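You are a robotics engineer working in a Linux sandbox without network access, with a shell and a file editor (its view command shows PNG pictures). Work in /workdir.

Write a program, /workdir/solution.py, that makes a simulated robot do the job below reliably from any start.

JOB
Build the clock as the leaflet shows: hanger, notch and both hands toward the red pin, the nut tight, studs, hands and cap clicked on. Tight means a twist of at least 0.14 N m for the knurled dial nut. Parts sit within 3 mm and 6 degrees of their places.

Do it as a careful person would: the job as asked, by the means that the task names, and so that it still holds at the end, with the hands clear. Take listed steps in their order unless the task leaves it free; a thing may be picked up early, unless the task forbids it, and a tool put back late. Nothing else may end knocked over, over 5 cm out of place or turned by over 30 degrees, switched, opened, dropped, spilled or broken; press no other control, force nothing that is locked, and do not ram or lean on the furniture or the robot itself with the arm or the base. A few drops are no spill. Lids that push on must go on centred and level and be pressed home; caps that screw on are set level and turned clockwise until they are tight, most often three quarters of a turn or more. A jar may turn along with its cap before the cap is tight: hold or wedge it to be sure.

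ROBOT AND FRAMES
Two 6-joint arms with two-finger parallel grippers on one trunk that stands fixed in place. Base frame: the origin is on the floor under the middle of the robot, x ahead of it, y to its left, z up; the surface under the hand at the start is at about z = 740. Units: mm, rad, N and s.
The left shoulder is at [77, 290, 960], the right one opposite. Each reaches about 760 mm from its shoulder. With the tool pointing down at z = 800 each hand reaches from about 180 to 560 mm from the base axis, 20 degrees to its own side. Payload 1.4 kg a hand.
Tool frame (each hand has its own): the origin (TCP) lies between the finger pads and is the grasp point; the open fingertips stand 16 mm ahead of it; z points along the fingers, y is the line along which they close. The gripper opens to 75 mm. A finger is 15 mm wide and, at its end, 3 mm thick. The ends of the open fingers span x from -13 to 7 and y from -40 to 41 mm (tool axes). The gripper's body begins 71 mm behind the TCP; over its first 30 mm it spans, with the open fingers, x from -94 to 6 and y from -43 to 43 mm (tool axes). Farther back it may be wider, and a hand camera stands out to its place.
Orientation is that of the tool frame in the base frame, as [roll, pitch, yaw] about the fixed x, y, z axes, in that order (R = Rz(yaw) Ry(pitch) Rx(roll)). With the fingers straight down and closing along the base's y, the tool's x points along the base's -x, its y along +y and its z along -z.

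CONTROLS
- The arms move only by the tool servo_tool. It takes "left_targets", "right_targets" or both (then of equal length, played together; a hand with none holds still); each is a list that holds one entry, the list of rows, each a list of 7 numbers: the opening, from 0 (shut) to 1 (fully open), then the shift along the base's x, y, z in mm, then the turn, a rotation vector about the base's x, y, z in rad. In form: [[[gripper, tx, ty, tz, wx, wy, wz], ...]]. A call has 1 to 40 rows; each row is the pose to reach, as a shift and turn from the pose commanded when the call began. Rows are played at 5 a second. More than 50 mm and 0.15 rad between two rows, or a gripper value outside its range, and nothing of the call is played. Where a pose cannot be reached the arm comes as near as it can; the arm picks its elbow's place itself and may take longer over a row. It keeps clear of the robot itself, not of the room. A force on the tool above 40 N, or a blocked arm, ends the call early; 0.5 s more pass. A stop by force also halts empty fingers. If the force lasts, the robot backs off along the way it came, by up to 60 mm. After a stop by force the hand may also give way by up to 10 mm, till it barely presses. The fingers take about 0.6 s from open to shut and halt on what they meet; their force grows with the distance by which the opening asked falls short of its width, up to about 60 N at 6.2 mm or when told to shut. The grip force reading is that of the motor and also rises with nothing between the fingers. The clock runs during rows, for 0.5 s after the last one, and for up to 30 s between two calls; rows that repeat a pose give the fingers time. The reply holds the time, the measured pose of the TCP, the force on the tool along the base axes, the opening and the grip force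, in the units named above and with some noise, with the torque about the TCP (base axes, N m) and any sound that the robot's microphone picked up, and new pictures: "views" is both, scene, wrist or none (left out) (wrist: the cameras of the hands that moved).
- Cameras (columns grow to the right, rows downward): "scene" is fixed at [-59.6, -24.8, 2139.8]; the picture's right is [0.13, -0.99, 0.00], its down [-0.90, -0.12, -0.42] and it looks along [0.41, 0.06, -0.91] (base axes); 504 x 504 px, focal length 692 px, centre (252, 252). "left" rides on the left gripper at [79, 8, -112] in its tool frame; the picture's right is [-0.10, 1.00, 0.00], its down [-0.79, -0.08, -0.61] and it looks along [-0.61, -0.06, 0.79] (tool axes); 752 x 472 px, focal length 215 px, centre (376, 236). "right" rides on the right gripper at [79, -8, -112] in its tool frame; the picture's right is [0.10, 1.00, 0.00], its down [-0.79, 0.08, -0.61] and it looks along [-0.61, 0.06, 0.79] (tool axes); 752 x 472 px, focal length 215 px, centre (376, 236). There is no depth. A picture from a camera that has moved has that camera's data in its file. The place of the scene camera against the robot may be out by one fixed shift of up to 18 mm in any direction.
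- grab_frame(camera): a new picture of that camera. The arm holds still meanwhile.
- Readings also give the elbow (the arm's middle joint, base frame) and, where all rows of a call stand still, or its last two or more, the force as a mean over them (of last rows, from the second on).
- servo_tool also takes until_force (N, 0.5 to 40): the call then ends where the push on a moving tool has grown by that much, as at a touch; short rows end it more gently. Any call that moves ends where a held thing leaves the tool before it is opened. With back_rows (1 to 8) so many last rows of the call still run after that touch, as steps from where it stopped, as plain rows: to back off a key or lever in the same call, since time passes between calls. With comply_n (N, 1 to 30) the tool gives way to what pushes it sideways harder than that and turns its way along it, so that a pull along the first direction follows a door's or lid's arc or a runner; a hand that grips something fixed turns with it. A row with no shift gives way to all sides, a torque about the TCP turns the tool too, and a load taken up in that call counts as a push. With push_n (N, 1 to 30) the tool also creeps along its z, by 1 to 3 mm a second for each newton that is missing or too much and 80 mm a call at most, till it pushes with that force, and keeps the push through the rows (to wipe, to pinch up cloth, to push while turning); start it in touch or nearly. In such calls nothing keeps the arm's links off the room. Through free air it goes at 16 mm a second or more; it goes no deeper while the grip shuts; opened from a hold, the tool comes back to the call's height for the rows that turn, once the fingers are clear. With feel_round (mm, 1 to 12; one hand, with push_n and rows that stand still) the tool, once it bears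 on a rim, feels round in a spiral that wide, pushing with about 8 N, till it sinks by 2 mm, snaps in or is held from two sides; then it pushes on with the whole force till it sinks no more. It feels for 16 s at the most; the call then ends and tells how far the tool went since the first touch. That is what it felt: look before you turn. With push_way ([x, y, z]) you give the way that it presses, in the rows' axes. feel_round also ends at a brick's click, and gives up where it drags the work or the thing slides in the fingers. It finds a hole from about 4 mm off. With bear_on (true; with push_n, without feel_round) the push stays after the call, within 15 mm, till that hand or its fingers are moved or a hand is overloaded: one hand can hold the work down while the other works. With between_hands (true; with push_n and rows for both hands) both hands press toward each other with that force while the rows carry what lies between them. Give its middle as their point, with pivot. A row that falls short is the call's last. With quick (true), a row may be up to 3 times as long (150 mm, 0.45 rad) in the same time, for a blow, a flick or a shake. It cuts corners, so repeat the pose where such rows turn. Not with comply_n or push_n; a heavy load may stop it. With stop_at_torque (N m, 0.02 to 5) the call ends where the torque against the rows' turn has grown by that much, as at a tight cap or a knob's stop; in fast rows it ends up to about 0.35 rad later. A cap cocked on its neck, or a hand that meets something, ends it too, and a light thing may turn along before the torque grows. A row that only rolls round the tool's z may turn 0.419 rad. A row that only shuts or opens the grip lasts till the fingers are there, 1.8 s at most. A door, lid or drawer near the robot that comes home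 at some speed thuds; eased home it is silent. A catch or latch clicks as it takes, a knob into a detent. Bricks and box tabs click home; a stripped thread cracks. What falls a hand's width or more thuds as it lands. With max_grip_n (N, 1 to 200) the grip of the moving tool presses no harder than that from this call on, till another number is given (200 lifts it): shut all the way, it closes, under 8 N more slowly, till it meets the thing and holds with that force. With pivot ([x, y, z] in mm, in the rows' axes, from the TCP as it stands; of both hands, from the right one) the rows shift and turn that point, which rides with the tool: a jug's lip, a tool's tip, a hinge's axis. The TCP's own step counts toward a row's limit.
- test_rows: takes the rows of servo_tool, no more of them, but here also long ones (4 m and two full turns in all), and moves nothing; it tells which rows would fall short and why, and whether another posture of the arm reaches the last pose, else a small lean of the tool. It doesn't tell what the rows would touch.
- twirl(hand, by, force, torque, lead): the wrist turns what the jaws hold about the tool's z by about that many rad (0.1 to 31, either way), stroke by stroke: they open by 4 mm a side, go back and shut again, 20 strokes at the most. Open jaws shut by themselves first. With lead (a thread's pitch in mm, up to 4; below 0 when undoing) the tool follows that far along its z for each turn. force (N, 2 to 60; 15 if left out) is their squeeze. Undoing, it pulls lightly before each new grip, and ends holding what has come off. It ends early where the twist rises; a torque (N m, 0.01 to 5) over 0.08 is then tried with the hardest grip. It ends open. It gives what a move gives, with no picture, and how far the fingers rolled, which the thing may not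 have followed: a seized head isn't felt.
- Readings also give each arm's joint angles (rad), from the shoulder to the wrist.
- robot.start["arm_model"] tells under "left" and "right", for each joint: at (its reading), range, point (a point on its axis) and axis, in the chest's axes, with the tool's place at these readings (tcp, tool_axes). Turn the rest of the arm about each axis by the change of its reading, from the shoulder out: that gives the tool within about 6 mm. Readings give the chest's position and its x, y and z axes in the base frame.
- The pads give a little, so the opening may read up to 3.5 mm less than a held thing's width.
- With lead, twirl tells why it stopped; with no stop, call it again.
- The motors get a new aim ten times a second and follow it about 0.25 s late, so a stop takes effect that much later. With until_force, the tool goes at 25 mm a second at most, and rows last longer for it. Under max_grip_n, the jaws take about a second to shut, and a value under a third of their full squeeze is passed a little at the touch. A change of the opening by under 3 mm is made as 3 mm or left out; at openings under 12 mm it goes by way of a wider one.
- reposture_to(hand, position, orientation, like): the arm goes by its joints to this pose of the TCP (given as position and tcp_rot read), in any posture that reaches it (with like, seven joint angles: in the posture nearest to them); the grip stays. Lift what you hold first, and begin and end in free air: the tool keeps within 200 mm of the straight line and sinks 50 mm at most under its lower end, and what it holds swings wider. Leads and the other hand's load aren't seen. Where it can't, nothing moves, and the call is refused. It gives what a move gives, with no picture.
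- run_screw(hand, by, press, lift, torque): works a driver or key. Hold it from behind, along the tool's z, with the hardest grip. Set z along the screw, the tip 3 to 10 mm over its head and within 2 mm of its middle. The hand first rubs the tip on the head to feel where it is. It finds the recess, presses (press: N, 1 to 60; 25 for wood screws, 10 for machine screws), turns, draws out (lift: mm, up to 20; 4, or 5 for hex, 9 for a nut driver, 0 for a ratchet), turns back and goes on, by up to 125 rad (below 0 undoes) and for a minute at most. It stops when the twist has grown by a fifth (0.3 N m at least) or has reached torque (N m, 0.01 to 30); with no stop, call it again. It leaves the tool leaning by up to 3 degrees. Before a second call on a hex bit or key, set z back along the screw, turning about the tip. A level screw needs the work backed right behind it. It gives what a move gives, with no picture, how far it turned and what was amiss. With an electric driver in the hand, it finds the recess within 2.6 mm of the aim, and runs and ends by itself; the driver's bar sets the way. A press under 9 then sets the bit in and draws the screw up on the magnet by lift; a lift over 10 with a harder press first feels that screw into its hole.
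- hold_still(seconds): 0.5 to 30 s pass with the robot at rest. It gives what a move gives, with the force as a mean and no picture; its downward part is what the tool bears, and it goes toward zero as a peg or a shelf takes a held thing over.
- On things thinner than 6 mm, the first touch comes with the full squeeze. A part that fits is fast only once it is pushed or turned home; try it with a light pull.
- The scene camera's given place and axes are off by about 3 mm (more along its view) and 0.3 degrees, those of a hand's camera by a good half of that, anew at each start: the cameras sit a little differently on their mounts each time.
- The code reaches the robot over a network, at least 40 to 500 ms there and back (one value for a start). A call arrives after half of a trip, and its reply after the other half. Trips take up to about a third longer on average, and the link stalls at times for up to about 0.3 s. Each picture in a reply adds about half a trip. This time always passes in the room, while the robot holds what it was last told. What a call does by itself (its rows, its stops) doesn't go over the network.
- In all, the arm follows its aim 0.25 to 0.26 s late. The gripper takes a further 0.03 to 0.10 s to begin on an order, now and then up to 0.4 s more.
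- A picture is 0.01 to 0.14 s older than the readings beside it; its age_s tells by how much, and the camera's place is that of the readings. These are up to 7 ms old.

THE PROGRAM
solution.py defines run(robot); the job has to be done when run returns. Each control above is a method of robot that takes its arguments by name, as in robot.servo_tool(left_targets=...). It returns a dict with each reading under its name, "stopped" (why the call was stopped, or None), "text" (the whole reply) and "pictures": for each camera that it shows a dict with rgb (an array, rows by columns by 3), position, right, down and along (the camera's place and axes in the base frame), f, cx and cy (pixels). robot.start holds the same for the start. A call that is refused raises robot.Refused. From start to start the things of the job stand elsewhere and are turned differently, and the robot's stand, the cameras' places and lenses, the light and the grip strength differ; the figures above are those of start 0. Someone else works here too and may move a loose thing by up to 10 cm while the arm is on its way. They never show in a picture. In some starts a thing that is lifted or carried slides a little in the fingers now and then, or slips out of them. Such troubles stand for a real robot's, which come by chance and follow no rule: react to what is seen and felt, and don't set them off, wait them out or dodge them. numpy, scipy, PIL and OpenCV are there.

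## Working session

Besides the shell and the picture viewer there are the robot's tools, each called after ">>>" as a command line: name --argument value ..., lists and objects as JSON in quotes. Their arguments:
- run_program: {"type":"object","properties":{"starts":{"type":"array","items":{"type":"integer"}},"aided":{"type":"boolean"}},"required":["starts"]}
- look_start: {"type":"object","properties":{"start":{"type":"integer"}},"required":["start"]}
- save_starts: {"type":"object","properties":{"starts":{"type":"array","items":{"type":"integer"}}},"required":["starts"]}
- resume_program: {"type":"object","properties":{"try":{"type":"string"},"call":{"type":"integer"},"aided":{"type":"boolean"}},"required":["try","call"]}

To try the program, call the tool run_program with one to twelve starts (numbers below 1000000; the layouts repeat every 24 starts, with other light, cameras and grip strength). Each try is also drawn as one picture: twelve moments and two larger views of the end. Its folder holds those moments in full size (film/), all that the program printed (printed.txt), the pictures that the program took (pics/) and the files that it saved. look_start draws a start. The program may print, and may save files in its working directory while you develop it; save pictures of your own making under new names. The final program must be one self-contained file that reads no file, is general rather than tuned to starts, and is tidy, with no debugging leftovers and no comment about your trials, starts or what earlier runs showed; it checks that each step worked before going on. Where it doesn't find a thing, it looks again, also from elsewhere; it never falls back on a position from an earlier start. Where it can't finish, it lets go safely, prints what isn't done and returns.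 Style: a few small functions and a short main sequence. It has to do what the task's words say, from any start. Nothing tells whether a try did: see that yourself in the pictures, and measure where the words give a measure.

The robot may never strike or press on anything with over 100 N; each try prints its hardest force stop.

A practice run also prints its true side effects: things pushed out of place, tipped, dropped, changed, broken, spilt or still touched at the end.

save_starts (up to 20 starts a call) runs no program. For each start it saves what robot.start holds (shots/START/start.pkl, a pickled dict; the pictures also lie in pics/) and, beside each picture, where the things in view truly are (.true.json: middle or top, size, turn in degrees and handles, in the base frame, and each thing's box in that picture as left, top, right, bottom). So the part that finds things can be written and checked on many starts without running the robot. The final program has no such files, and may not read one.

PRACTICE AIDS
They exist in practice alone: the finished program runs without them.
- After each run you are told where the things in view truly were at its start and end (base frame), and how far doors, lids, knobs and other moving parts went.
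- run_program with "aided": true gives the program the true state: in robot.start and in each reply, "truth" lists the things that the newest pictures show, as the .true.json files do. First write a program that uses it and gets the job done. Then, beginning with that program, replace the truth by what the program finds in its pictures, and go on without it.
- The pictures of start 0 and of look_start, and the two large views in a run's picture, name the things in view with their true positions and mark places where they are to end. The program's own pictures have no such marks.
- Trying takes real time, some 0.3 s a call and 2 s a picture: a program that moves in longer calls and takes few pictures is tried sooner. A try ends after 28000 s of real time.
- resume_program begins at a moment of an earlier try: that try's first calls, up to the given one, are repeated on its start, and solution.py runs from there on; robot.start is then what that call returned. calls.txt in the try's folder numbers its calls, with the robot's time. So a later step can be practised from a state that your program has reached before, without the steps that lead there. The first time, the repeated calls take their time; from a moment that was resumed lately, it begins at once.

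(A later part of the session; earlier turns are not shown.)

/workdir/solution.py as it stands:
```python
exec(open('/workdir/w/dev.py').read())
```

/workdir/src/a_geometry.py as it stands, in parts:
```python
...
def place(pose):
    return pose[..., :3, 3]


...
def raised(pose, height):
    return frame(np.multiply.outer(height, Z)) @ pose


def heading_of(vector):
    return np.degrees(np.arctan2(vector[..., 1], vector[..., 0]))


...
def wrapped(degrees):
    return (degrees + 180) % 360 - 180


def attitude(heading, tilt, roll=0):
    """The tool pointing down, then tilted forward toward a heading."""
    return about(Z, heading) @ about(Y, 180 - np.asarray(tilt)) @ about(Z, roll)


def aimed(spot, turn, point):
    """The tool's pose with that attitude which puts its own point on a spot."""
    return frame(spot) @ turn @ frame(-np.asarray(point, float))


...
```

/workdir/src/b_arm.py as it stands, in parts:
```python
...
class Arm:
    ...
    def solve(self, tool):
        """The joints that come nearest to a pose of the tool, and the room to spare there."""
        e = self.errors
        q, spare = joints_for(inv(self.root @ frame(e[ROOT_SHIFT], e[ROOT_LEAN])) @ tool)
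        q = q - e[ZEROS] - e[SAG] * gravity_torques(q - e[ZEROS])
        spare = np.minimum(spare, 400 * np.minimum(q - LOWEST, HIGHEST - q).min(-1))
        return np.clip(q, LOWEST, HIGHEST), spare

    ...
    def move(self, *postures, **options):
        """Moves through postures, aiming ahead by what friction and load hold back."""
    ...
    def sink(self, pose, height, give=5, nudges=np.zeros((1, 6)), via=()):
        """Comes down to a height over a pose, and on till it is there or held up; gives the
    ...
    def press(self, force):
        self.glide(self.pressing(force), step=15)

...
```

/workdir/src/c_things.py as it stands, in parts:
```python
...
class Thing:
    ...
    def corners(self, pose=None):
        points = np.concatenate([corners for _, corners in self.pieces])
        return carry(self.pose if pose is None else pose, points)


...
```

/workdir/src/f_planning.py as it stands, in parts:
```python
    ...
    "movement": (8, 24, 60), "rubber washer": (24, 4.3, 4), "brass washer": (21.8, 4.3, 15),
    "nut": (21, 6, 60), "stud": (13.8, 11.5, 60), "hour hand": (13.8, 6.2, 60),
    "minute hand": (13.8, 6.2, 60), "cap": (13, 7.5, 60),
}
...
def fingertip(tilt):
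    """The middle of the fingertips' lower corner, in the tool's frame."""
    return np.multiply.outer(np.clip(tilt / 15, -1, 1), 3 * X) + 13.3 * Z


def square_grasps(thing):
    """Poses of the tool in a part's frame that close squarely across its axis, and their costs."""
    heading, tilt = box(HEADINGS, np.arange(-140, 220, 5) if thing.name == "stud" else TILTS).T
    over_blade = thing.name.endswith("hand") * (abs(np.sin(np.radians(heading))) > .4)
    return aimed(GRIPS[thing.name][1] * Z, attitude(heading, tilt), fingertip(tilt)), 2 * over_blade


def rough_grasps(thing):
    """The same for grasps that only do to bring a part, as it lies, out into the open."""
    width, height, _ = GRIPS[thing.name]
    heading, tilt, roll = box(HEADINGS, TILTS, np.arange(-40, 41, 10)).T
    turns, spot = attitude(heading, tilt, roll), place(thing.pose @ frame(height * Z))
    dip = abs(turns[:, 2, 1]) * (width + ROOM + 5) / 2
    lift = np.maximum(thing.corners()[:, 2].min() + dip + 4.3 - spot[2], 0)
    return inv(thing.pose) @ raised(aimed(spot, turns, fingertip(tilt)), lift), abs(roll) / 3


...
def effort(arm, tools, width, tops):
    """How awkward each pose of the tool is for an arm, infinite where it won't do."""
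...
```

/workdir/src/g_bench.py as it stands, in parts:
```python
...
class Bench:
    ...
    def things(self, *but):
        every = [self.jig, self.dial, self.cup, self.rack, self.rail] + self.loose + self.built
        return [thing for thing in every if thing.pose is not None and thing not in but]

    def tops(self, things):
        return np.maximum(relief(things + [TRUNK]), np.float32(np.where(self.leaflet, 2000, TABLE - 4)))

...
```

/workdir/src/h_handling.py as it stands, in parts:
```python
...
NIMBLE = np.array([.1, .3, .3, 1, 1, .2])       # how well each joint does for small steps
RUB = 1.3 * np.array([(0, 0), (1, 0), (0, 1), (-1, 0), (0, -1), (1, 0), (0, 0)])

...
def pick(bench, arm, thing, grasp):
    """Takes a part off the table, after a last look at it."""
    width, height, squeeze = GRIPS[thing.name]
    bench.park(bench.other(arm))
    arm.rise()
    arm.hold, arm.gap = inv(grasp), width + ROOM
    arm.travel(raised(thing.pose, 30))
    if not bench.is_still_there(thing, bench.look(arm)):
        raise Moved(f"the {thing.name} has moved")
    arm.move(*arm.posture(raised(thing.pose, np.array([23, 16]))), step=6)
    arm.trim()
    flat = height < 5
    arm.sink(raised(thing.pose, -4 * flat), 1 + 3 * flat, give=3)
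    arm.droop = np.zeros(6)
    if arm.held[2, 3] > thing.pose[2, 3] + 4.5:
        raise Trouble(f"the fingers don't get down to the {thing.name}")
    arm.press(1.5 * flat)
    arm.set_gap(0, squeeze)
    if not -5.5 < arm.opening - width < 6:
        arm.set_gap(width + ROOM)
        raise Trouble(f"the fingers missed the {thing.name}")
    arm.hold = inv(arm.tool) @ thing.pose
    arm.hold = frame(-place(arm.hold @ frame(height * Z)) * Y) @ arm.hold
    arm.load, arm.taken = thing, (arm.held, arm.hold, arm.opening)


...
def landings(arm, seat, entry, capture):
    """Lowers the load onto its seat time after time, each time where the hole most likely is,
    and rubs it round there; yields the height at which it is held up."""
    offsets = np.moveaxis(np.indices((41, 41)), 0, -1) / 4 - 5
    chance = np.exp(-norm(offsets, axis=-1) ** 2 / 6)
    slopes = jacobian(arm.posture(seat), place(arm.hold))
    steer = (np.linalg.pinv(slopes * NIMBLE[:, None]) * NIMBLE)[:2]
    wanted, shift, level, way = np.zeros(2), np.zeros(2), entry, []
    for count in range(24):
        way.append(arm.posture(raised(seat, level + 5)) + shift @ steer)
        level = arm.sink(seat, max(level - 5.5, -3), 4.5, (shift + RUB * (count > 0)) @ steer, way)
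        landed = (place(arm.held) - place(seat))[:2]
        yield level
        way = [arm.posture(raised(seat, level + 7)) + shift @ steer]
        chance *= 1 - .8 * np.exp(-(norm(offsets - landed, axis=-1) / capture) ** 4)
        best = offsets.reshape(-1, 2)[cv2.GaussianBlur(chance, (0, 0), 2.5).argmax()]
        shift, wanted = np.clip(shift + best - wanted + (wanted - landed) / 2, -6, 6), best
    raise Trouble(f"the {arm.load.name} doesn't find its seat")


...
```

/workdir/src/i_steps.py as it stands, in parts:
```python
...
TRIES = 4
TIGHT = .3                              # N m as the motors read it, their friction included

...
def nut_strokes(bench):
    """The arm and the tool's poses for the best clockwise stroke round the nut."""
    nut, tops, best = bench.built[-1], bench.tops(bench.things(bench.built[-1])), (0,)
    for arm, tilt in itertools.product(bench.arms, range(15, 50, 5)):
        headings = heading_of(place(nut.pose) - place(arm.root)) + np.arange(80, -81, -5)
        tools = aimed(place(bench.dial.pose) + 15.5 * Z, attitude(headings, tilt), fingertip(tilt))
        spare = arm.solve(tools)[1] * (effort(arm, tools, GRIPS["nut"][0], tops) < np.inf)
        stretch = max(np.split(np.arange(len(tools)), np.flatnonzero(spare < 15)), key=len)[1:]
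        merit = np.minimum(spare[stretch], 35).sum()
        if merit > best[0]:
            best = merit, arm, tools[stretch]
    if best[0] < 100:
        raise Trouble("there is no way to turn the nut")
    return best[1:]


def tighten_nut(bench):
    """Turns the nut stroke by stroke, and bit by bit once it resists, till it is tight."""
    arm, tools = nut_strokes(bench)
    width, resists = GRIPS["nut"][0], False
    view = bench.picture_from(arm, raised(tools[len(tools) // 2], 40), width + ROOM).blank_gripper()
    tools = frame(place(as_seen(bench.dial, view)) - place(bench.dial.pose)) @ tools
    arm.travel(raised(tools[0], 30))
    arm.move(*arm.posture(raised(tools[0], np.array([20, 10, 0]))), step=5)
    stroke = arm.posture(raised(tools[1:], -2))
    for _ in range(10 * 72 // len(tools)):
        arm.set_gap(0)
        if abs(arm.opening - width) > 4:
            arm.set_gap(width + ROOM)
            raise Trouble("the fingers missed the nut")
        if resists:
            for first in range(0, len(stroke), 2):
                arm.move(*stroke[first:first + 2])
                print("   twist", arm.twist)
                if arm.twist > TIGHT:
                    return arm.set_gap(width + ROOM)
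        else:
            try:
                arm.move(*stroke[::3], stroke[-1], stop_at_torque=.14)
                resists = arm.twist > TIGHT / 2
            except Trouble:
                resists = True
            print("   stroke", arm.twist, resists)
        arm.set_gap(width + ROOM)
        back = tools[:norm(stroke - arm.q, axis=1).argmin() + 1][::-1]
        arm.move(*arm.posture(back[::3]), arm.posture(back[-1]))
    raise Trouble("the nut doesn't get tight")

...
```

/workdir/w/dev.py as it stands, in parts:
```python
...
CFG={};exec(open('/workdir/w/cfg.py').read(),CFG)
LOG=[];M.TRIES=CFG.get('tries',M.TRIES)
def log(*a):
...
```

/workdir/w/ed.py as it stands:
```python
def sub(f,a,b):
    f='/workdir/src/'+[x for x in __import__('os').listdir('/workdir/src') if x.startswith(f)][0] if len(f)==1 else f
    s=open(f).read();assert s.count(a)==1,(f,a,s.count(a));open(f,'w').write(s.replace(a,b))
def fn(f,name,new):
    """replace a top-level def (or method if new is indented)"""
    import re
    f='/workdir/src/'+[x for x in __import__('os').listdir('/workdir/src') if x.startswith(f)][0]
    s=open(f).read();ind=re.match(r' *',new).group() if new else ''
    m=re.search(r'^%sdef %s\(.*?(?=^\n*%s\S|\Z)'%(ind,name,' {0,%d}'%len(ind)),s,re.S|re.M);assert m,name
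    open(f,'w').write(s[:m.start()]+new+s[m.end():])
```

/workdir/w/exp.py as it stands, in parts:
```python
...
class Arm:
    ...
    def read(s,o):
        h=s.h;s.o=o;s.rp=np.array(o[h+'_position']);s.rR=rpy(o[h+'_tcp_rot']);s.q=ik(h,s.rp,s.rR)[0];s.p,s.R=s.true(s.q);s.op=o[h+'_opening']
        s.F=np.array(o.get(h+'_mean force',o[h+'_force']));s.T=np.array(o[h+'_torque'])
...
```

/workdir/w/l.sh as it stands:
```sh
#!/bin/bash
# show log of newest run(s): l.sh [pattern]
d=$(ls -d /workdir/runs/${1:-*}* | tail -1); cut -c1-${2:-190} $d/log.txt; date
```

```bash
cd /workdir; w/l.sh
```

```text
===== 7 tightening the nut call 251 time 0 real 0
##    stroke 0.06 False
##    stroke 0.02 False
##    stroke 0.00 False
##    stroke 0.04 False
##    stroke 0.00 False
##    stroke 0.01 False
##    stroke 0.01 False
##    stroke 0.01 False
##    stroke 0.02 False
##    stroke 0.02 False
##    stroke 0.04 False
##    stroke 0.05 False
##    stroke 0.01 False
##    stroke 0.08 False
   !! 343 stopped in row 5 (left hand): the torque grew by the amount asked; the commanded pose is now the measured one None 
##    stroke 0.07 True
##    twist 0.09
##    twist 0.16
##    twist 0.26
##    twist 0.31
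===== 8 stud 1 call 351 time 1052.70 real 607
353 pick right stud [ 475.3 -318.4  740. ] lean 0 [ 469.  -318.5  763.6] h1 t40 r0
356   still False [ 481.  -318.3  740. ] yaw 0.94 TRUE [484.0, -323.0, 747.0] yaw 104.0 tilt 0
356 pick right stud [ 481.  -318.3  740. ] lean 0 [ 474.8 -318.4  763.6] h1 t40 r0
359   still True [ 480.3 -318.7  740. ] yaw 0.94 TRUE [484.0, -323.0, 747.0] yaw 104.0 tilt 0
361     sink r [-1.4 -0.2 -0.7] F [-1.2, 0.1, 0.7]
362     press r 0.00 [ 480.1 -318.9  738.6] F [-0.7, 0.8, 1.3] 
363   picked, opening 12.40 tool off [-0.  -0.3 -1.3]
363 line_up right [570.7  51.8 810.4] h30 t40 r-0 spare 32
366   hold change [ 1.2 -1.1  0.8] -0.0 deg seat change [-1.   0.1  1.6] held [574.4  53.4 802.8] TRUE [583.0, 48.0, 811.0] yaw 133.0 tilt 1
367     can_follow True [457.3 103.5 808.8] h-30 t50 r-0
369     sink l [ 6.  -4.3 15.3] F [-0.5, 0.9, 2.8]
370     press l 10 [471.6  94.4 796.3] F [1.0, -0.9, 8.8] 
373     sink r [2.5 0.7 3.6] F [1.2, 0.9, 3.5]
374     push r 23 moved [ 0.2 -0.1  1.2] 
375     sink r [3.4 1.8 7.3] F [-9.5, -6.6, 2.2]
376     sink r [0. 1. 8.] F [-1.5, -1.8, 1.0]
377     sink r [0.  0.3 7.6] F [-1.9, -1.5, 0.9]
378     sink r [ 0.2 -0.4  7.7] F [-1.0, -2.2, 0.3]
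379     sink r [-2.2 -0.7  7.7] F [-2.3, -1.6, 0.7]
380     sink r [-0.2 -0.8  7.8] F [0.6, -0.3, 1.6]
381     sink r [ 1.5 -0.6  7.8] F [-0.2, 1.7, 1.0]
382     sink r [-1.3  0.2  7.9] F [2.5, 2.0, 1.9]
383     sink r [-1.3 -2.3  7.9] F [-2.1, -1.6, 1.2]
384     sink r [-0.5  2.   7.7] F [-6.0, -4.7, -0.1]
385     sink r [ 0.5 -1.8  7.9] F [-3.0, -0.8, 0.9]
387     sink r [1.8 0.9 3.9] F [-1.8, -2.3, 1.6]
388     push r 23 moved [ 0.5 -0.   0.9] 
389     sink r [0.6 1.7 4. ] F [-0.8, -0.1, 1.3]
390     sink r [-1.3  1.6  7.8] F [1.8, 1.4, 3.0]
392     sink r [ 2.5 -0.2  3.8] F [2.0, 0.8, 2.0]
393     sink r [ 2.  -0.7  4. ] F [0.0, -0.2, 0.6]
394     sink r [-0.9 -0.5  7.9] F [-0.5, 0.6, 1.2]
395     sink r [-3.  -0.6  7.9] F [-1.9, -0.9, 0.8]
396     sink r [ 1.5 -2.7  7.7] F [-0.8, -1.0, 1.9]
397     sink r [-2.   0.4  8. ] F [2.2, 1.4, 1.0]
398     sink r [1.5 3.2 8.1] F [0.2, -0.1, 1.5]
399     sink r [-3.   1.9  7.9] F [0.5, 0.9, 1.0]
400     sink r [-1.  -2.2  8.1] F [2.8, 2.7, 2.0]
## the stud doesn't find its seat
403 put_down right [ 480.3 -319.   740. ] lean 0 [ 474.  -319.   762.3] h1 t40 r-0
406     sink r [ 3.  -1.   3.8] F [-1.4, 0.0, 2.9]
407     press r 0 [ 484.  -321.   740.4] F [-0.5, 0.0, 0.8] 
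409 pick right stud [ 484. -321.  740.] lean 0 [ 477.8 -321.1  763.6] h1 t40 r0
411   still True [ 483.9 -321.1  740. ] yaw 0.94 TRUE [487.0, -326.0, 747.0] yaw 103.0 tilt 0
413     sink r [-1.8  0.3 -1.4] F [0.6, -0.5, 0.7]
414     press r 0.00 [ 482.  -320.9  737.3] F [-2.0, 0.0, 1.5] 
415   picked, opening 12.40 tool off [ 0.3  0.2 -1.6]
415 line_up right [570.9  51.9 810.1] h30 t40 r-0 spare 33
418   hold change [-0. -0.  0.] -0.0 deg seat change [-1.  -0.1  1.8] held [575.1  54.5 805.1] TRUE [586.0, 49.0, 815.0] yaw 132.0 tilt 2
419     can_follow True [457.3 103.5 808.8] h-30 t50 r-0
421     sink l [ 5.5 -5.4 15.4] F [-0.1, 0.3, 2.5]
422     press l 10 [471.2  93.  796.5] F [0.1, -0.1, 9.1] 
425     sink r [1.1 0.3 3.1] F [0.7, 0.1, 3.0]
426     push r 23 moved [1.7 1.2 4.9] 
427     sink r [0.3 0.9 3.4] F [-1.0, -1.3, 1.5]
428     sink r [0.5 0.7 3.4] F [1.0, 1.6, 2.3]
429     sink r [-0.2  0.7  3.5] F [1.5, 1.3, 0.1]
430     sink r [0.5 0.5 3.2] F [2.0, 1.3, 2.7]
431     sink r [0.4 0.  3.2] F [1.1, 1.0, 1.4]
432     sink r [-1.2 -1.3  5.6] F [0.0, -0.5, 2.3]
433     sink r [ 0.9 -2.   5.8] F [-2.8, -1.2, 0.9]
434     sink r [-1.6 -1.2  5.8] F [0.5, -0.2, 2.3]
435     sink r [-2.9  1.2  5.7] F [-2.1, -1.7, 0.9]
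436     sink r [-0.7  2.5  6. ] F [2.2, 1.3, 1.4]
438     sink r [0.8 0.  2.7] F [-4.6, -3.4, 2.5]
439     push r 23 moved [0.4 0.  1. ] 
440     sink r [-0.3  0.9  3.8] F [5.9, 4.4, 0.6]
441     sink r [0.4 0.3 3.4] F [0.3, -1.0, 0.7]
442     sink r [4.4 1.3 5.8] F [-1.4, -0.1, 1.9]
443     sink r [ 2.2 -1.8  5.6] F [-3.9, -1.4, 1.9]
444     sink r [ 2.1 -0.1  5.9] F [-2.2, -1.3, 0.9]
446     sink r [0.8 1.  3.3] F [0.8, 1.1, 2.7]
447     sink r [-0.   0.4  3.6] F [-0.8, -0.1, 0.4]
448     sink r [-2.4  0.1  5.6] F [-3.1, -1.6, 1.0]
450     sink r [0.4 1.  3. ] F [-4.7, -3.3, 2.2]
451     sink r [0.6 1.3 3.4] F [1.0, 0.7, 1.8]
452     sink r [ 0.3 -0.6  3.2] F [-1.2, -0.6, 1.1]
453     push r 23 moved [0.4 0.7 0.6] 
454     sink r [ 1.4 -0.9  3.4] F [-1.3, -0.8, 1.7]
## the stud doesn't find its seat
457 put_down right [ 483.9 -321.   740. ] lean 0 [ 477.9 -321.   762. ] h1 t40 r-0
461     sink r [ 4.6 -1.8  2.7] F [-0.7, 0.0, 3.3]
462     press r 0 [ 489.2 -323.6  738.9] F [-0.6, -0.6, 2.9] 
## END at step 8 of 15 calls 465 time 1560.90 real 1770
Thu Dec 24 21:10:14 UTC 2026
```

```bash
cd /workdir; awk '$1>=300 && $1<=312 || $1>=366 && $1<=392' runs/057*/times.txt | tr '\n' ';'; ls runs/057*/ runs/057*/film; uptime; ps aux --sort=-%cpu | head -4
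```

```text
300 servo_tool 1.7 1.8;301 servo_tool 12.1 21.4;302 servo_tool 1.2 2.1;303 servo_tool 1.7 1.3;304 servo_tool 8.9 5.7;305 servo_tool 1.2 0.7;306 servo_tool 1.7 2.3;307 servo_tool 12.8 24.1;308 servo_tool 1.3 2.4;309 servo_tool 1.6 1.9;310 servo_tool 8.9 4.7;311 servo_tool 1.3 0.6;312 servo_tool 1.6 2.5;366 grab_frame 0.0 1.1;367 test_rows 0.0 0.5;368 servo_tool 7.9 4.9;369 servo_tool 2.4 4.0;370 servo_tool 2.3 4.6;371 servo_tool 3.9 8.4;372 servo_tool 1.6 4.2;373 servo_tool 1.5 3.4;374 servo_tool 4.9 14.9;375 servo_tool 5.3 16.3;376 servo_tool 6.9 17.9;377 servo_tool 6.6 15.9;378 servo_tool 6.7 18.1;379 servo_tool 6.7 18.3;380 servo_tool 6.9 20.6;381 servo_tool 6.7 19.3;382 servo_tool 6.6 20.9;383 servo_tool 6.9 26.1;384 servo_tool 6.7 23.8;385 servo_tool 6.8 22.1;386 servo_tool 6.7 20.5;387 servo_tool 1.6 5.3;388 servo_tool 4.9 16.1;389 servo_tool 5.2 15.8;390 servo_tool 6.7 18.3;391 servo_tool 7.1 20.5;392 servo_tool 1.6 5.6;runs/057_start0/:
calls.txt
ck8.pkl
film
film.png
log.txt
pics
printed.txt
solution.py
times.txt
v254.pkl
v356.pkl
v359.pkl
v366.pkl
v411.pkl
v418.pkl

runs/057_start0/film:
00_629s.png
01_704s.png
02_749s.png
03_830s.png
04_883s.png
05_992s.png
06_1045s.png
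07_1167s.png
08_1234s.png
09_1372s.png
10_1445s.png
11_1561s.png
 21:10:32 up  5:13,  0 users,  load average: 0.00, 0.00, 0.00
USER       PID %CPU %MEM    VSZ   RSS TTY      STAT START   TIME COMMAND
root         1  0.2  0.3  66312 13756 ?        S<Ll 15:56   0:50 /process_api --firecracker-init --addr 0.0.0.0:2024 --max-ws-buffer-size 32768 --block-local-connections --log-vsock-port 5002 --control-vsock-port 5001 --listen-vsock-port 2024 --tcp-readiness-only --auth-required
root      5132  0.2  0.0      0     0 ?        I    18:59   0:18 [kdamond.0]
```

View /workdir/runs/057_start0/film.png

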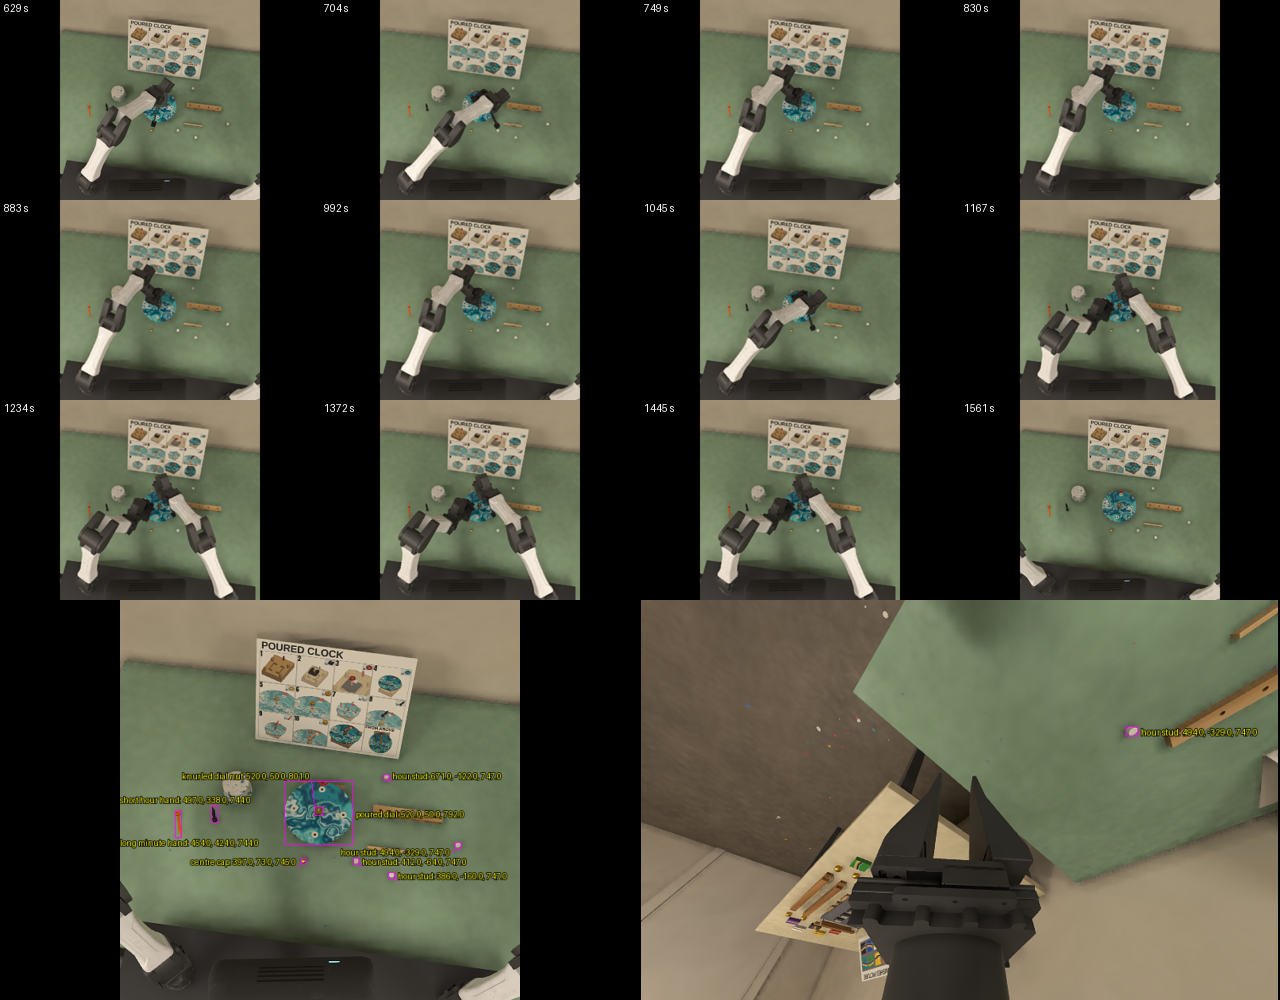

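```bash
cd /workdir
cat > w/off.py <<'E'
import sys,glob,types,pickle,numpy as np
M=types.ModuleType('clk');sys.modules['clk']=M
for f in sorted(glob.glob('/workdir/src/*.py')):exec(compile(open(f).read(),f,'exec'),M.__dict__)
from numpy.linalg import norm,inv
np.set_printoptions(precision=2,suppress=True,linewidth=200)
def load(p):return pickle.load(open('/workdir/runs/'+p,'rb'))[0]
def desc(T):return '%s h%.0f t%.0f r%.0f'%(M.place(T),M.wrapped(M.heading_of(T[:3,1])-90),np.degrees(np.arcsin(-T[2,0])),np.degrees(np.arcsin(T[2,1])))
E
cat > /tmp/t.py <<'E'
exec(open('/workdir/w/off.py').read())
b=load('051_start0/ck7.pkl');arm,tools=M.nut_strokes(b)
print(arm.name,len(tools),desc(tools[0]),desc(tools[-1]))
q=arm.solve(tools)[0];print(q[::3])
arm.hold=np.eye(4);arm.aim=q[0]
arm.play=lambda path,**o:print(len(path))
arm.move(*q[1::3],q[-1])
nut=b.built[-1];tops=b.tops(b.things(nut))
for a in b.arms:
  for tilt in range(10,50,5):
    h=M.heading_of(M.place(nut.pose)-M.place(a.root))+np.arange(110,-111,-5)
    T=M.aimed(M.place(b.dial.pose)+15.5*M.Z,M.attitude(h,tilt),M.fingertip(tilt))
    q,s=a.solve(T);s=s*(M.effort(a,T,21,tops)<np.inf);ok=s>15
    print(a.name,tilt,ok.sum()*5,np.round(s[::2]).astype(int),abs(np.diff(q[ok],axis=0)).sum(0))
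E
python3 /tmp/t.py
```

```text
left 32 [504.87  49.25 814.15] h46 t45 r0 [512.22  61.43 814.15] h-109 t45 r0
[[-0.69  1.04 -0.58  0.99  0.76 -1.48]
 [-0.67  0.85 -0.21  0.55  0.7  -1.12]
 [-0.65  0.74  0.03  0.22  0.58 -0.79]
 [-0.61  0.67  0.18 -0.01  0.41 -0.51]
 [-0.56  0.63  0.28 -0.14  0.2  -0.26]
 [-0.5   0.61  0.31 -0.19 -0.02 -0.03]
 [-0.45  0.63  0.28 -0.15 -0.25  0.2 ]
 [-0.4   0.67  0.19 -0.02 -0.45  0.45]
 [-0.36  0.74  0.04  0.2  -0.63  0.73]
 [-0.33  0.85 -0.2   0.53 -0.75  1.07]
 [-0.32  1.03 -0.56  0.97 -0.81  1.44]]
43
left 10 0 [11 11 11 11 10 10 10 10 10 10 10 10 10 10 10 10 10 10 10 11 11 11 11] [0. 0. 0. 0. 0. 0.]
left 15 155 [ 0  7 10 14 17 21 24 26 28 30 30 31 31 30 28 26 24 21 18 14 11  7  0] [0.   0.2  0.4  0.59 0.51 2.6 ]
left 20 165 [ 0  0  9 17 24 31 38 43 47 51 53 53 53 51 48 43 38 32 25 17 10  0  0] [0.07 0.4  0.8  1.   0.69 2.84]
left 25 165 [ 0  0  8 19 31 41 51 60 67 72 75 76 75 72 67 60 52 42 31 20  8  0  0] [0.13 0.55 1.09 1.32 0.87 2.9 ]
left 30 165 [ 0  0  0 21 36 51 65 76 86 92 97 98 97 93 86 77 66 52 37 22  0  0  0] [0.19 0.68 1.35 1.64 1.05 2.96]
left 35 165 [  0   0   0  22  42  61  78  93 104 113 118 120 119 114 105  94  79  62  43  23   0   0   0] [0.25 0.8  1.6  1.97 1.22 3.02]
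left 40 165 [  0   0   0  22  46  70  91 109 123 133 140 142 140 134 124 110  92  71  48  23   0   0   0] [0.31 0.91 1.85 2.31 1.4  3.09]
left 45 165 [  0   0   0  21  50  78 103 124 141 153 160 163 161 154 142 125 105  80  52  23   0   0   0] [0.37 1.01 2.09 2.68 1.58 3.17]
right 10 0 [0 0 0 0 0 0 0 0 0 0 0 0 0 0 0 0 0 0 0 0 0 0 0] [0. 0. 0. 0. 0. 0.]
right 15 0 [0 0 0 0 0 0 0 0 0 0 0 0 0 0 0 0 0 0 0 0 0 0 0] [0. 0. 0. 0. 0. 0.]
right 20 0 [0 0 0 0 0 0 0 0 0 0 0 0 0 0 0 0 0 0 0 0 0 0 0] [0. 0. 0. 0. 0. 0.]
right 25 45 [ 0  0  0  0  0  0  0  0 10 15 18 19 18 15 10  0  0  0  0  0  0  0  0] [0.04 0.06 0.12 0.12 0.31 0.68]
right 30 90 [ 0  0  0  0  0  0  9 21 30 36 40 41 40 36 29 20  9  0  0  0  0  0  0] [0.12 0.28 0.57 0.58 0.75 1.46]
right 35 105 [ 0  0  0  0  0  0 23 37 49 57 62 64 62 57 48 37 22  0  0  0  0  0  0] [0.19 0.4  0.82 0.89 0.99 1.74]
right 40 120 [ 0  0  0  0  0 15 36 53 67 77 83 85 83 77 67 53 35 14  0  0  0  0  0] [0.25 0.58 1.22 1.35 1.25 2.04]
right 45 125 [  0   0   0   0   0  24  49  69  85  97 103 106 103  96  84  68  48  23   0   0   0   0   0] [0.31 0.65 1.39 1.62 1.46 2.14]
```

```bash
cd /workdir; cat > /tmp/e1.py <<'E'
exec(open('/workdir/w/ed.py').read())
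sub('f','''    "nut": (21, 6, 60), "stud": (13.8, 11.5, 60), "hour hand": (13.8, 6.2, 60),
    "minute hand": (13.8, 6.2, 60), "cap": (13, 7.5, 60),''','''    "nut": (21, 6, 60), "stud": (13.8, 9.5, 60), "hour hand": (13.8, 7.5, 60),
    "minute hand": (13.8, 7.5, 60), "cap": (13, 7.8, 60),''')
sub('f','''    return aimed(GRIPS[thing.name][1] * Z, attitude(heading, tilt), fingertip(tilt)), 2 * over_blade
''','''    height = GRIPS[thing.name][1] + (thing.name == "stud") * np.clip(9 * np.cos(np.radians(tilt)), -4.5, 4.5)
    return aimed(np.outer(height, Z), attitude(heading, tilt), fingertip(tilt)), 2 * over_blade
''')
sub('f','''    lift = np.maximum(thing.corners()[:, 2].min() + dip + 4.3 - spot[2], 0)''','''    lift = np.maximum(thing.corners()[:, 2].min() + dip + 4.3 - spot[2], 0)''')
sub('h','''    arm.sink(raised(thing.pose, -4 * flat), 1 + 3 * flat, give=3)
''','''    left = arm.sink(raised(thing.pose, -4 * flat), 1 + 3 * flat, give=3)
''')
sub('h','''    arm.press(1.5 * flat)
''','''    if left > 1:
        arm.press(1.5 * flat)
''')
sub('h','for count in range(24):','for count in range(LANDINGS):')
sub('h','RUB = 1.3','LANDINGS = 24\nRUB = 1.3')
sub('i','merit = np.minimum(spare[stretch], 35).sum()','merit = np.minimum(spare[stretch], 25).sum() - 2 * tilt')
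sub('i','width, resists = GRIPS["nut"][0], False','width, resists, twists = GRIPS["nut"][0], False, []')
sub('i','''                if arm.twist > TIGHT:
''','''                twists += [arm.twist] * (arm.twist > TIGHT)
                if sum(twists) > 1.8 * TIGHT:
''')
sub('i','TIGHT = .3 ','TIGHT = .24')
sub('i','resists = arm.twist > TIGHT / 2','resists = arm.twist > .6 * TIGHT')
sub('/workdir/w/dev.py',"M.TRIES=CFG.get('tries',M.TRIES)","M.TRIES=CFG.get('tries',M.TRIES);M.LANDINGS=CFG.get('landings',M.LANDINGS)")
E
python3 /tmp/e1.py; cat > w/cfg.py <<'E'
until=99;resume='051_start0/ck7.pkl';tries=1;landings=10
E
python3 /tmp/t.py | head -14
```

```text
left 32 [507.89  52.43 815.95] h46 t25 r0 [510.82  57.28 815.95] h-109 t25 r0
[[-0.57  1.06 -0.7   1.08  0.4  -1.37]
 [-0.56  0.96 -0.52  0.87  0.36 -1.09]
 [-0.55  0.9  -0.39  0.71  0.29 -0.81]
 [-0.54  0.85 -0.3   0.59  0.2  -0.54]
 [-0.52  0.83 -0.25  0.52  0.09 -0.28]
 [-0.5   0.82 -0.23  0.49 -0.03 -0.02]
 [-0.48  0.83 -0.25  0.52 -0.14  0.23]
 [-0.47  0.85 -0.3   0.59 -0.25  0.49]
 [-0.45  0.9  -0.39  0.7  -0.35  0.76]
 [-0.44  0.96 -0.52  0.87 -0.42  1.04]
 [-0.44  1.05 -0.7   1.07 -0.46  1.33]]
29
left 10 0 [11 11 11 11 10 10 10 10 10 10 10 10 10 10 10 10 10 10 10 11 11 11 11] [0. 0. 0. 0. 0. 0.]
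```

>>> resume_program --try "051_start0" --call 251 --aided true

```text
start 0: the program ran to its end; ended at 1453 s after 243 calls; force stops 0; side effects: none; picture: runs/058_start0/film.png
truly, at the start (base frame, mm): clock movement middle [321.0, 99.0, 769.0], turned 75.0 degrees; poured dial middle [575.0, 285.0, 795.0], turned -125.0 degrees; rubber washer middle [388.0, -110.0, 741.0], turned 148.0 degrees; brass washer middle [513.0, -109.0, 741.0], turned 163.0 degrees; knurled dial nut middle [369.0, -5.0, 744.0], turned 168.0 degrees; hour stud middle [484.0, -323.0, 747.0], turned 104.0 degrees; hour stud middle [671.0, -122.0, 747.0], turned 149.0 degrees; hour stud middle [386.0, -160.0, 747.0], turned 162.0 degrees; hour stud middle [412.0, -64.0, 747.0], turned 130.0 degrees; short hour hand middle [497.0, 338.0, 744.0], turned -66.0 degrees; long minute hand middle [454.0, 424.0, 744.0], turned 110.0 degrees; centre cap middle [397.0, 73.0, 745.0], turned -75.0 degrees
truly, at the end (base frame, mm): poured dial middle [520.0, 50.0, 792.0], turned -90.0 degrees; knurled dial nut middle [521.0, 50.0, 801.0], turned 177.0 degrees; hour stud middle [587.0, 50.0, 797.0], turned 129.0 degrees; hour stud middle [455.0, 50.0, 797.0], turned 165.0 degrees; hour stud middle [521.0, -16.0, 797.0], turned 171.0 degrees; hour stud middle [521.0, 116.0, 797.0], turned 148.0 degrees; short hour hand middle [540.0, 51.0, 812.0], turned -88.0 degrees; long minute hand middle [454.0, 424.0, 744.0], turned 110.0 degrees; centre cap middle [397.0, 73.0, 745.0], turned -75.0 degrees
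there is no way to take the minute hand
END at step 13 of 15 calls 494 time 1452.7 real 984
```

```bash
cd /workdir; w/l.sh
```

```text
===== 7 tightening the nut call 251 time 0 real 0
##    stroke 0.06 False
##    stroke 0.06 False
##    stroke 0.03 False
##    stroke 0.04 False
##    stroke 0.04 False
##    stroke 0.03 False
##    stroke 0.07 False
##    stroke 0.03 False
##    stroke 0.05 False
##    stroke 0.01 False
##    stroke 0.00 False
##    stroke 0.02 False
##    stroke -0.01 False
##    stroke 0.07 False
   !! 315 stopped in row 5 (left hand): the torque grew by the amount asked; the commanded pose is now the measured one None 
##    stroke 0.00 True
##    twist 0.15
##    twist 0.19
##    twist 0.32
##    twist 0.38
===== 8 stud 1 call 323 time 930.00 real 404
325 pick right stud [ 475.3 -318.4  740. ] lean 0 [ 469.  -318.5  766.1] h1 t40 r0
328   still False [ 480.3 -318.1  740. ] yaw 0.94 TRUE [484.0, -323.0, 747.0] yaw 104.0 tilt 0
328 pick right stud [ 480.3 -318.1  740. ] lean 0 [ 474.  -318.2  766.1] h1 t40 r0
331   still True [ 480.4 -318.2  740. ] yaw 0.94 TRUE [484.0, -323.0, 747.0] yaw 104.0 tilt 0
334     sink r [-0.3 -1.2 -0.4] F [-0.8, 0.6, 0.4]
335   picked, opening 12.20 tool off [-0.1 -1.4  0. ]
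335 line_up right [570.7  51.6 814.3] h30 t40 r0 spare 32
338   hold change [0.6 0.1 0.8] 0.0 deg seat change [-0.6 -0.1  1.7] held [576.1  53.1 805. ] TRUE [584.0, 46.0, 813.0] yaw 128.0 tilt 3
339     can_follow True [457.3 103.5 808.8] h-30 t50 r-0
341     sink l [ 6.3 -3.8 15.3] F [0.1, 1.0, 2.4]
342     press l 10 [472.   94.6 796.5] F [1.1, -0.7, 10.4] 
345     sink r [2.6 1.6 3.5] F [0.2, -0.4, 2.9]
   !! 346 None snap 
346     push r 23 moved [ 0.3 -0.3 -0. ] snap
347     press l 0 [474.5  93.4 800.6] F [-0.2, 0.1, -0.6] 
##    built_in stud 0.54 [-0.3  0.   0.4] 0.00
350   built [576.1  54.9 788.1] TRUE [586.0, 49.0, 797.0] yaw 128.0 tilt 0
===== 9 stud 2 call 350 time 1006.80 real 489
352 pick left stud [402.1 -59.4 740. ] lean 0 [399.5 -56.3 767. ] h-49 t30 r0
355   still True [402.7 -59.9 740. ] yaw -9.16 TRUE [412.0, -64.0, 747.0] yaw 130.0 tilt 0
358     sink l [ 2.   4.1 -1.2] F [-1.6, 0.6, 0.8]
359   picked, opening 12.20 tool off [ 2.   3.7 -1.1]
359 line_up left [504.6 123.3 814. ] h-30 t29 r1 spare 126
362   hold change [ 0.3 -0.4  0.6] 0.0 deg seat change [0.2 0.9 2.1] held [507.7 120.5 804.9] TRUE [518.0, 115.0, 812.0] yaw 148.0 tilt 5
363     can_follow True [461.8   3.7 810. ] h60 t40 r0
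365     sink r [ 3.3  2.7 15.4] F [-1.6, -1.8, 4.0]
366     press r 10 [468.9  14.7 796.9] F [0.6, -0.6, 10.9] 
367     sink l [-0.7  0.6  8. ] F [-0.4, -0.4, 3.6]
368     push l 23 moved [ 0.5  0.  -0. ] 
370     sink l [ 1.3 -0.2  3.9] F [-2.5, 1.3, 3.9]
   !! 371 None snap 
371     push l 23 moved [-0.2  0.6 -0.5] snap
372     press r 0 [471.2  16.4 800.1] F [-1.3, -0.1, 1.0] 
##    built_in stud 0.40 [-1.4  1.4  0.6] 0.00
375   built [509.5 120.7 788.1] TRUE [521.0, 116.0, 797.0] yaw 148.0 tilt 0
===== 10 stud 3 call 375 time 1086.30 real 593
377 pick right stud [ 662.6 -115.9  740. ] lean 0 [ 656.6 -117.4  766.1] h14 t40 r0
380   still True [ 660.7 -115.4  740. ] yaw 14.50 TRUE [671.0, -122.0, 747.0] yaw 149.0 tilt 0
382     sink r [-1.   0.6  0.2] F [-1.1, -0.6, 1.2]
383   picked, opening 12.20 tool off [-0.   1.1  0.5]
383 line_up right [438.5  51.1 814.8] h30 t40 r-0 spare 132
386   hold change [ 0.  -0.4  0.6] -0.0 deg seat change [-0.1  0.5  2.4] held [442.4  52.5 804.9] TRUE [454.0, 49.0, 811.0] yaw 165.0 tilt 1
387     can_follow True [551.6 102.7 811. ] h-45 t30 r-0
389     sink l [ 0.3 -0.5 14.7] F [-0.5, -0.2, 3.2]
390     press l 10 [556.3  97.8 795. ] F [-2.2, 0.8, 8.3] 
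392     sink r [-0.   0.2  4.9] F [-0.4, -1.0, 3.4]
   !! 393 None snap 
393     push r 23 moved [-0.  -0.7 -0.4] snap
394     press l 0 [557.3  97.5 798.5] F [-3.5, 1.0, 0.9] 
##    built_in stud 0.71 [ 0.2 -0.   0.2] 0.00
397   built [443.7  54.1 788.1] TRUE [454.0, 50.0, 797.0] yaw 165.0 tilt 0
===== 11 stud 4 call 397 time 1151.50 real 668
399 pick right stud [ 376.5 -156.1  740. ] lean 0 [ 372.7 -157.6  767. ] h21 t30 r0
402   still True [ 380.2 -154.6  740. ] yaw 11.05 TRUE [386.0, -160.0, 747.0] yaw 162.0 tilt 0
404     sink r [ 0.1 -0.1  0.4] F [0.3, -0.2, 0.9]
405   picked, opening 12.00 tool off [-0.2 -0.2  0.1]
405 line_up right [506.5 -13.8 815.2] h30 t30 r-0 spare 78
408   hold change [0.4 0.1 0.7] 0.0 deg seat change [-0.3 -0.1  2. ] held [510.4 -12.1 805.5] TRUE [520.0, -18.0, 814.0] yaw 171.0 tilt 1
409     can_follow True [461.3 104.7 810.1] h-60 t40 r-0
411     sink l [ 0.9 -3.3 15. ] F [-2.5, 1.7, 4.4]
412     press l 10 [466.1  93.8 797. ] F [2.5, -3.0, 7.0] 
415     sink r [1.3 1.8 3.4] F [-1.0, -0.1, 3.7]
   !! 416 None snap 
416     push r 23 moved [-0.6  0.1 -0.7] snap
417     press l 0 [467.6  92.9 800. ] F [-1.2, 0.4, 0.7] 
##    built_in stud 0.61 [-1.5 -0.2  0.7] 0.00
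420   built [510.3 -11.7 788.1] TRUE [520.0, -16.0, 797.0] yaw 170.0 tilt 0
===== 12 the hour hand call 420 time 1216.30 real 744
422 pick left hour hand [467.5 336.6 740. ] lean 0 [463.5 336.4 760.5] h4 t30 r0
425   still True [469.7 335.2 740. ] yaw 23.78 TRUE [497.0, 338.0, 744.0] yaw -66.0 tilt 0
428     sink l [-0.6 -0.2  0.6] F [-0.4, -1.0, 0.9]
429   picked, opening 11.80 tool off [-0.1 -0.1  0.4]
429 line_up left [506.   55.9 827.1] h-20 t30 r0 spare 93
432   hold change [ 0. -0. -0.] -0.0 deg seat change [0.3 1.7 1.9] held [508.5  54.6 842.3] TRUE [539.0, 48.0, 847.0] yaw -88.0 tilt 1
436     sink l [-0.1  0.2 10.6] F [0.5, 0.2, 5.9]
437     sink l [-0.7 -0.4 10.7] F [-3.3, 1.2, 2.7]
438     sink l [-0.1 -0.4 10.6] F [-0.8, -0.8, 3.2]
439     sink l [ 0.3  0.  10.5] F [-3.4, 0.1, 3.2]
440     sink l [ 0.3  0.6 10.9] F [-1.4, 0.5, 4.3]
441     sink l [ 0.7  0.5 10.5] F [-1.7, 1.2, 3.8]
442     sink l [ 0.4 -0.1 10.4] F [-5.6, 1.6, 3.4]
443     sink l [ 1.   1.9 10.8] F [-0.5, 0.1, 3.1]
446     sink l [0.  0.7 3.7] F [-2.1, 1.7, 2.9]
   !! 447 None snap 
447     push l 23 moved [-0.3  0.1 -0.3] snap
##    built_in hour hand 0.86 [ 0.3 -0.  -0.7] 1.99
450   built [509.9  54.5 806.1] TRUE [540.0, 51.0, 812.0] yaw -88.0 tilt 0
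===== 13 the minute hand call 450 time 1325.80 real 896
451 pick left minute hand [471.5 442.2 740. ] lean 0 [472.5 439.5 760.8] h110 t25 r0
453   still False [472.4 442.7 740. ] yaw 83.40 TRUE [454.0, 424.0, 744.0] yaw 110.0 tilt 0
453 pick left minute hand [472.4 442.7 740. ] lean 0 [470.6 439.1 760.5] h63 t30 r0
456   still False [472.9 444.4 740. ] yaw -159.91 TRUE [454.0, 424.0, 744.0] yaw 110.0 tilt 0
456 pick left minute hand [472.9 444.4 740. ] lean 0 [473.9 441.7 760.8] h110 t25 r0
459   still False None yaw None TRUE [454.0, 424.0, 744.0] yaw 110.0 tilt 0
459 search minute hand [472.9 444.4 740. ]
462   found [471.9 442.  740. ] TRUE [454.0, 424.0, 744.0] yaw 110.0 tilt 0
462 pick left minute hand [471.9 442.  740. ] lean 0 [472.9 439.3 760.8] h110 t25 r0
464   still False None yaw None TRUE [454.0, 424.0, 744.0] yaw 110.0 tilt 0
464 search minute hand [471.9 442.  740. ]
467   found [470.8 441.5 740. ] TRUE [454.0, 424.0, 744.0] yaw 110.0 tilt 0
467 pick left minute hand [470.8 441.5 740. ] lean 0 [471.8 438.7 760.8] h110 t25 r0
469   still False [471.9 445.  740. ] yaw 94.34 TRUE [454.0, 424.0, 744.0] yaw 110.0 tilt 0
469 pick left minute hand [471.9 445.  740. ] lean 0 [470.8 441.1 760.5] h74 t30 r0
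472   still False [472.5 444.  740. ] yaw -159.98 TRUE [454.0, 424.0, 744.0] yaw 110.0 tilt 0
472 pick left minute hand [472.5 444.  740. ] lean 0 [473.5 441.3 760.8] h110 t25 r0
475   still False None yaw None TRUE [454.0, 424.0, 744.0] yaw 110.0 tilt 0
475 search minute hand [472.5 444.  740. ]
478   found [471.8 441.6 740. ] TRUE [454.0, 424.0, 744.0] yaw 110.0 tilt 0
478 pick left minute hand [471.8 441.6 740. ] lean 0 [472.8 438.9 760.8] h110 t25 r0
480   still False [472.5 443.5 740. ] yaw 112.41 TRUE [454.0, 424.0, 744.0] yaw 110.0 tilt 0
480 pick left minute hand [472.5 443.5 740. ] lean 0 [472.7 439.5 760.5] h92 t30 r0
483   still False [472.5 444.5 740. ] yaw -159.42 TRUE [454.0, 424.0, 744.0] yaw 110.0 tilt 0
483 pick left minute hand [472.5 444.5 740. ] lean 0 [473.6 441.8 760.8] h111 t25 r0
486   still False [472.5 442.9 740. ] yaw 95.51 TRUE [454.0, 424.0, 744.0] yaw 110.0 tilt 0
486 pick left minute hand [472.5 442.9 740. ] lean 0 [471.5 439.  760.5] h76 t30 r0
489   still False [473.2 443.4 740. ] yaw -160.32 TRUE [454.0, 424.0, 744.0] yaw 110.0 tilt 0
489 pick left minute hand [473.2 443.4 740. ] lean 0 [474.2 440.6 760.8] h110 t25 r0
492   still False None yaw None TRUE [454.0, 424.0, 744.0] yaw 110.0 tilt 0
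## there is no way to take the minute hand
## END at step 13 of 15 calls 494 time 1452.70 real 984
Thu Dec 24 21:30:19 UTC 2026
```

```bash
cd /workdir
cat w/vv.py; python3 w/vv.py 058 453F 456F 459F 480F
```

```text
# vv.py RUN call[:name] ... -> crops with fitted outlines (w/a.png); 'F' suffix = full picture
exec(open('/workdir/w/base.py').read())
d=sorted(glob.glob('/workdir/runs/'+sys.argv[1]+'*'))[-1];ims=[]
def getview(d,n):
    D=pickle.load(open(f'{d}/v{n}.pkl','rb'));v=View.__new__(View);v.rgb=cv2.imdecode(D['rgb'],1);v.camera,v.focus,v.middle,v.tool,v.gap=D['camera'],D['f'],D['mid'],D['tool'],D['gap'];return v,D
for a in sys.argv[2:]:
    full=a.endswith('F');v,D=getview(d,a.rstrip('F'))
    print(a,[(n,round(float(o),2),place(p).round(1).tolist()) for n,p,o in D['fits']])
    T=[Thing(n,p) for n,p,o in D['fits']];small=[t for t in T if t.name not in('dial','jig')] or T
    if full:ims.append(draw(v,T,sc=1,reach=0));continue
    p=v.project(small[0].corners());c=(p.min(0)+p.max(0))/2;r=int(min(np.ptp(p,axis=0).max()/2+22,190));c=np.clip(c,(0,0),(751,471)).astype(int)
    B=(c[0]-r,c[1]-r,c[0]+r,c[1]+r);ims+=[draw(v,[],B,300/2/r),draw(v,small[:1]+[t for t in T if t not in small],B,300/2/r,reach=0)]
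sheet(ims,2 if full else 4)
453F [('minute hand', 0.43, [472.4, 442.7, 740.0]), ('minute hand', 0.54, [472.4, 442.7, 740.0])]
456F [('minute hand', 0.52, [472.9, 444.3, 740.0]), ('minute hand', 0.83, [472.9, 444.4, 740.0])]
459F [('minute hand', 0.32, [472.8, 442.5, 740.0]), ('minute hand', 0.33, [472.8, 442.5, 740.0]), ('minute hand', 0.35, [472.8, 442.5, 740.0])]
480F [('minute hand', 0.42, [472.5, 443.5, 740.0]), ('minute hand', 0.47, [472.5, 443.5, 740.0])]
```

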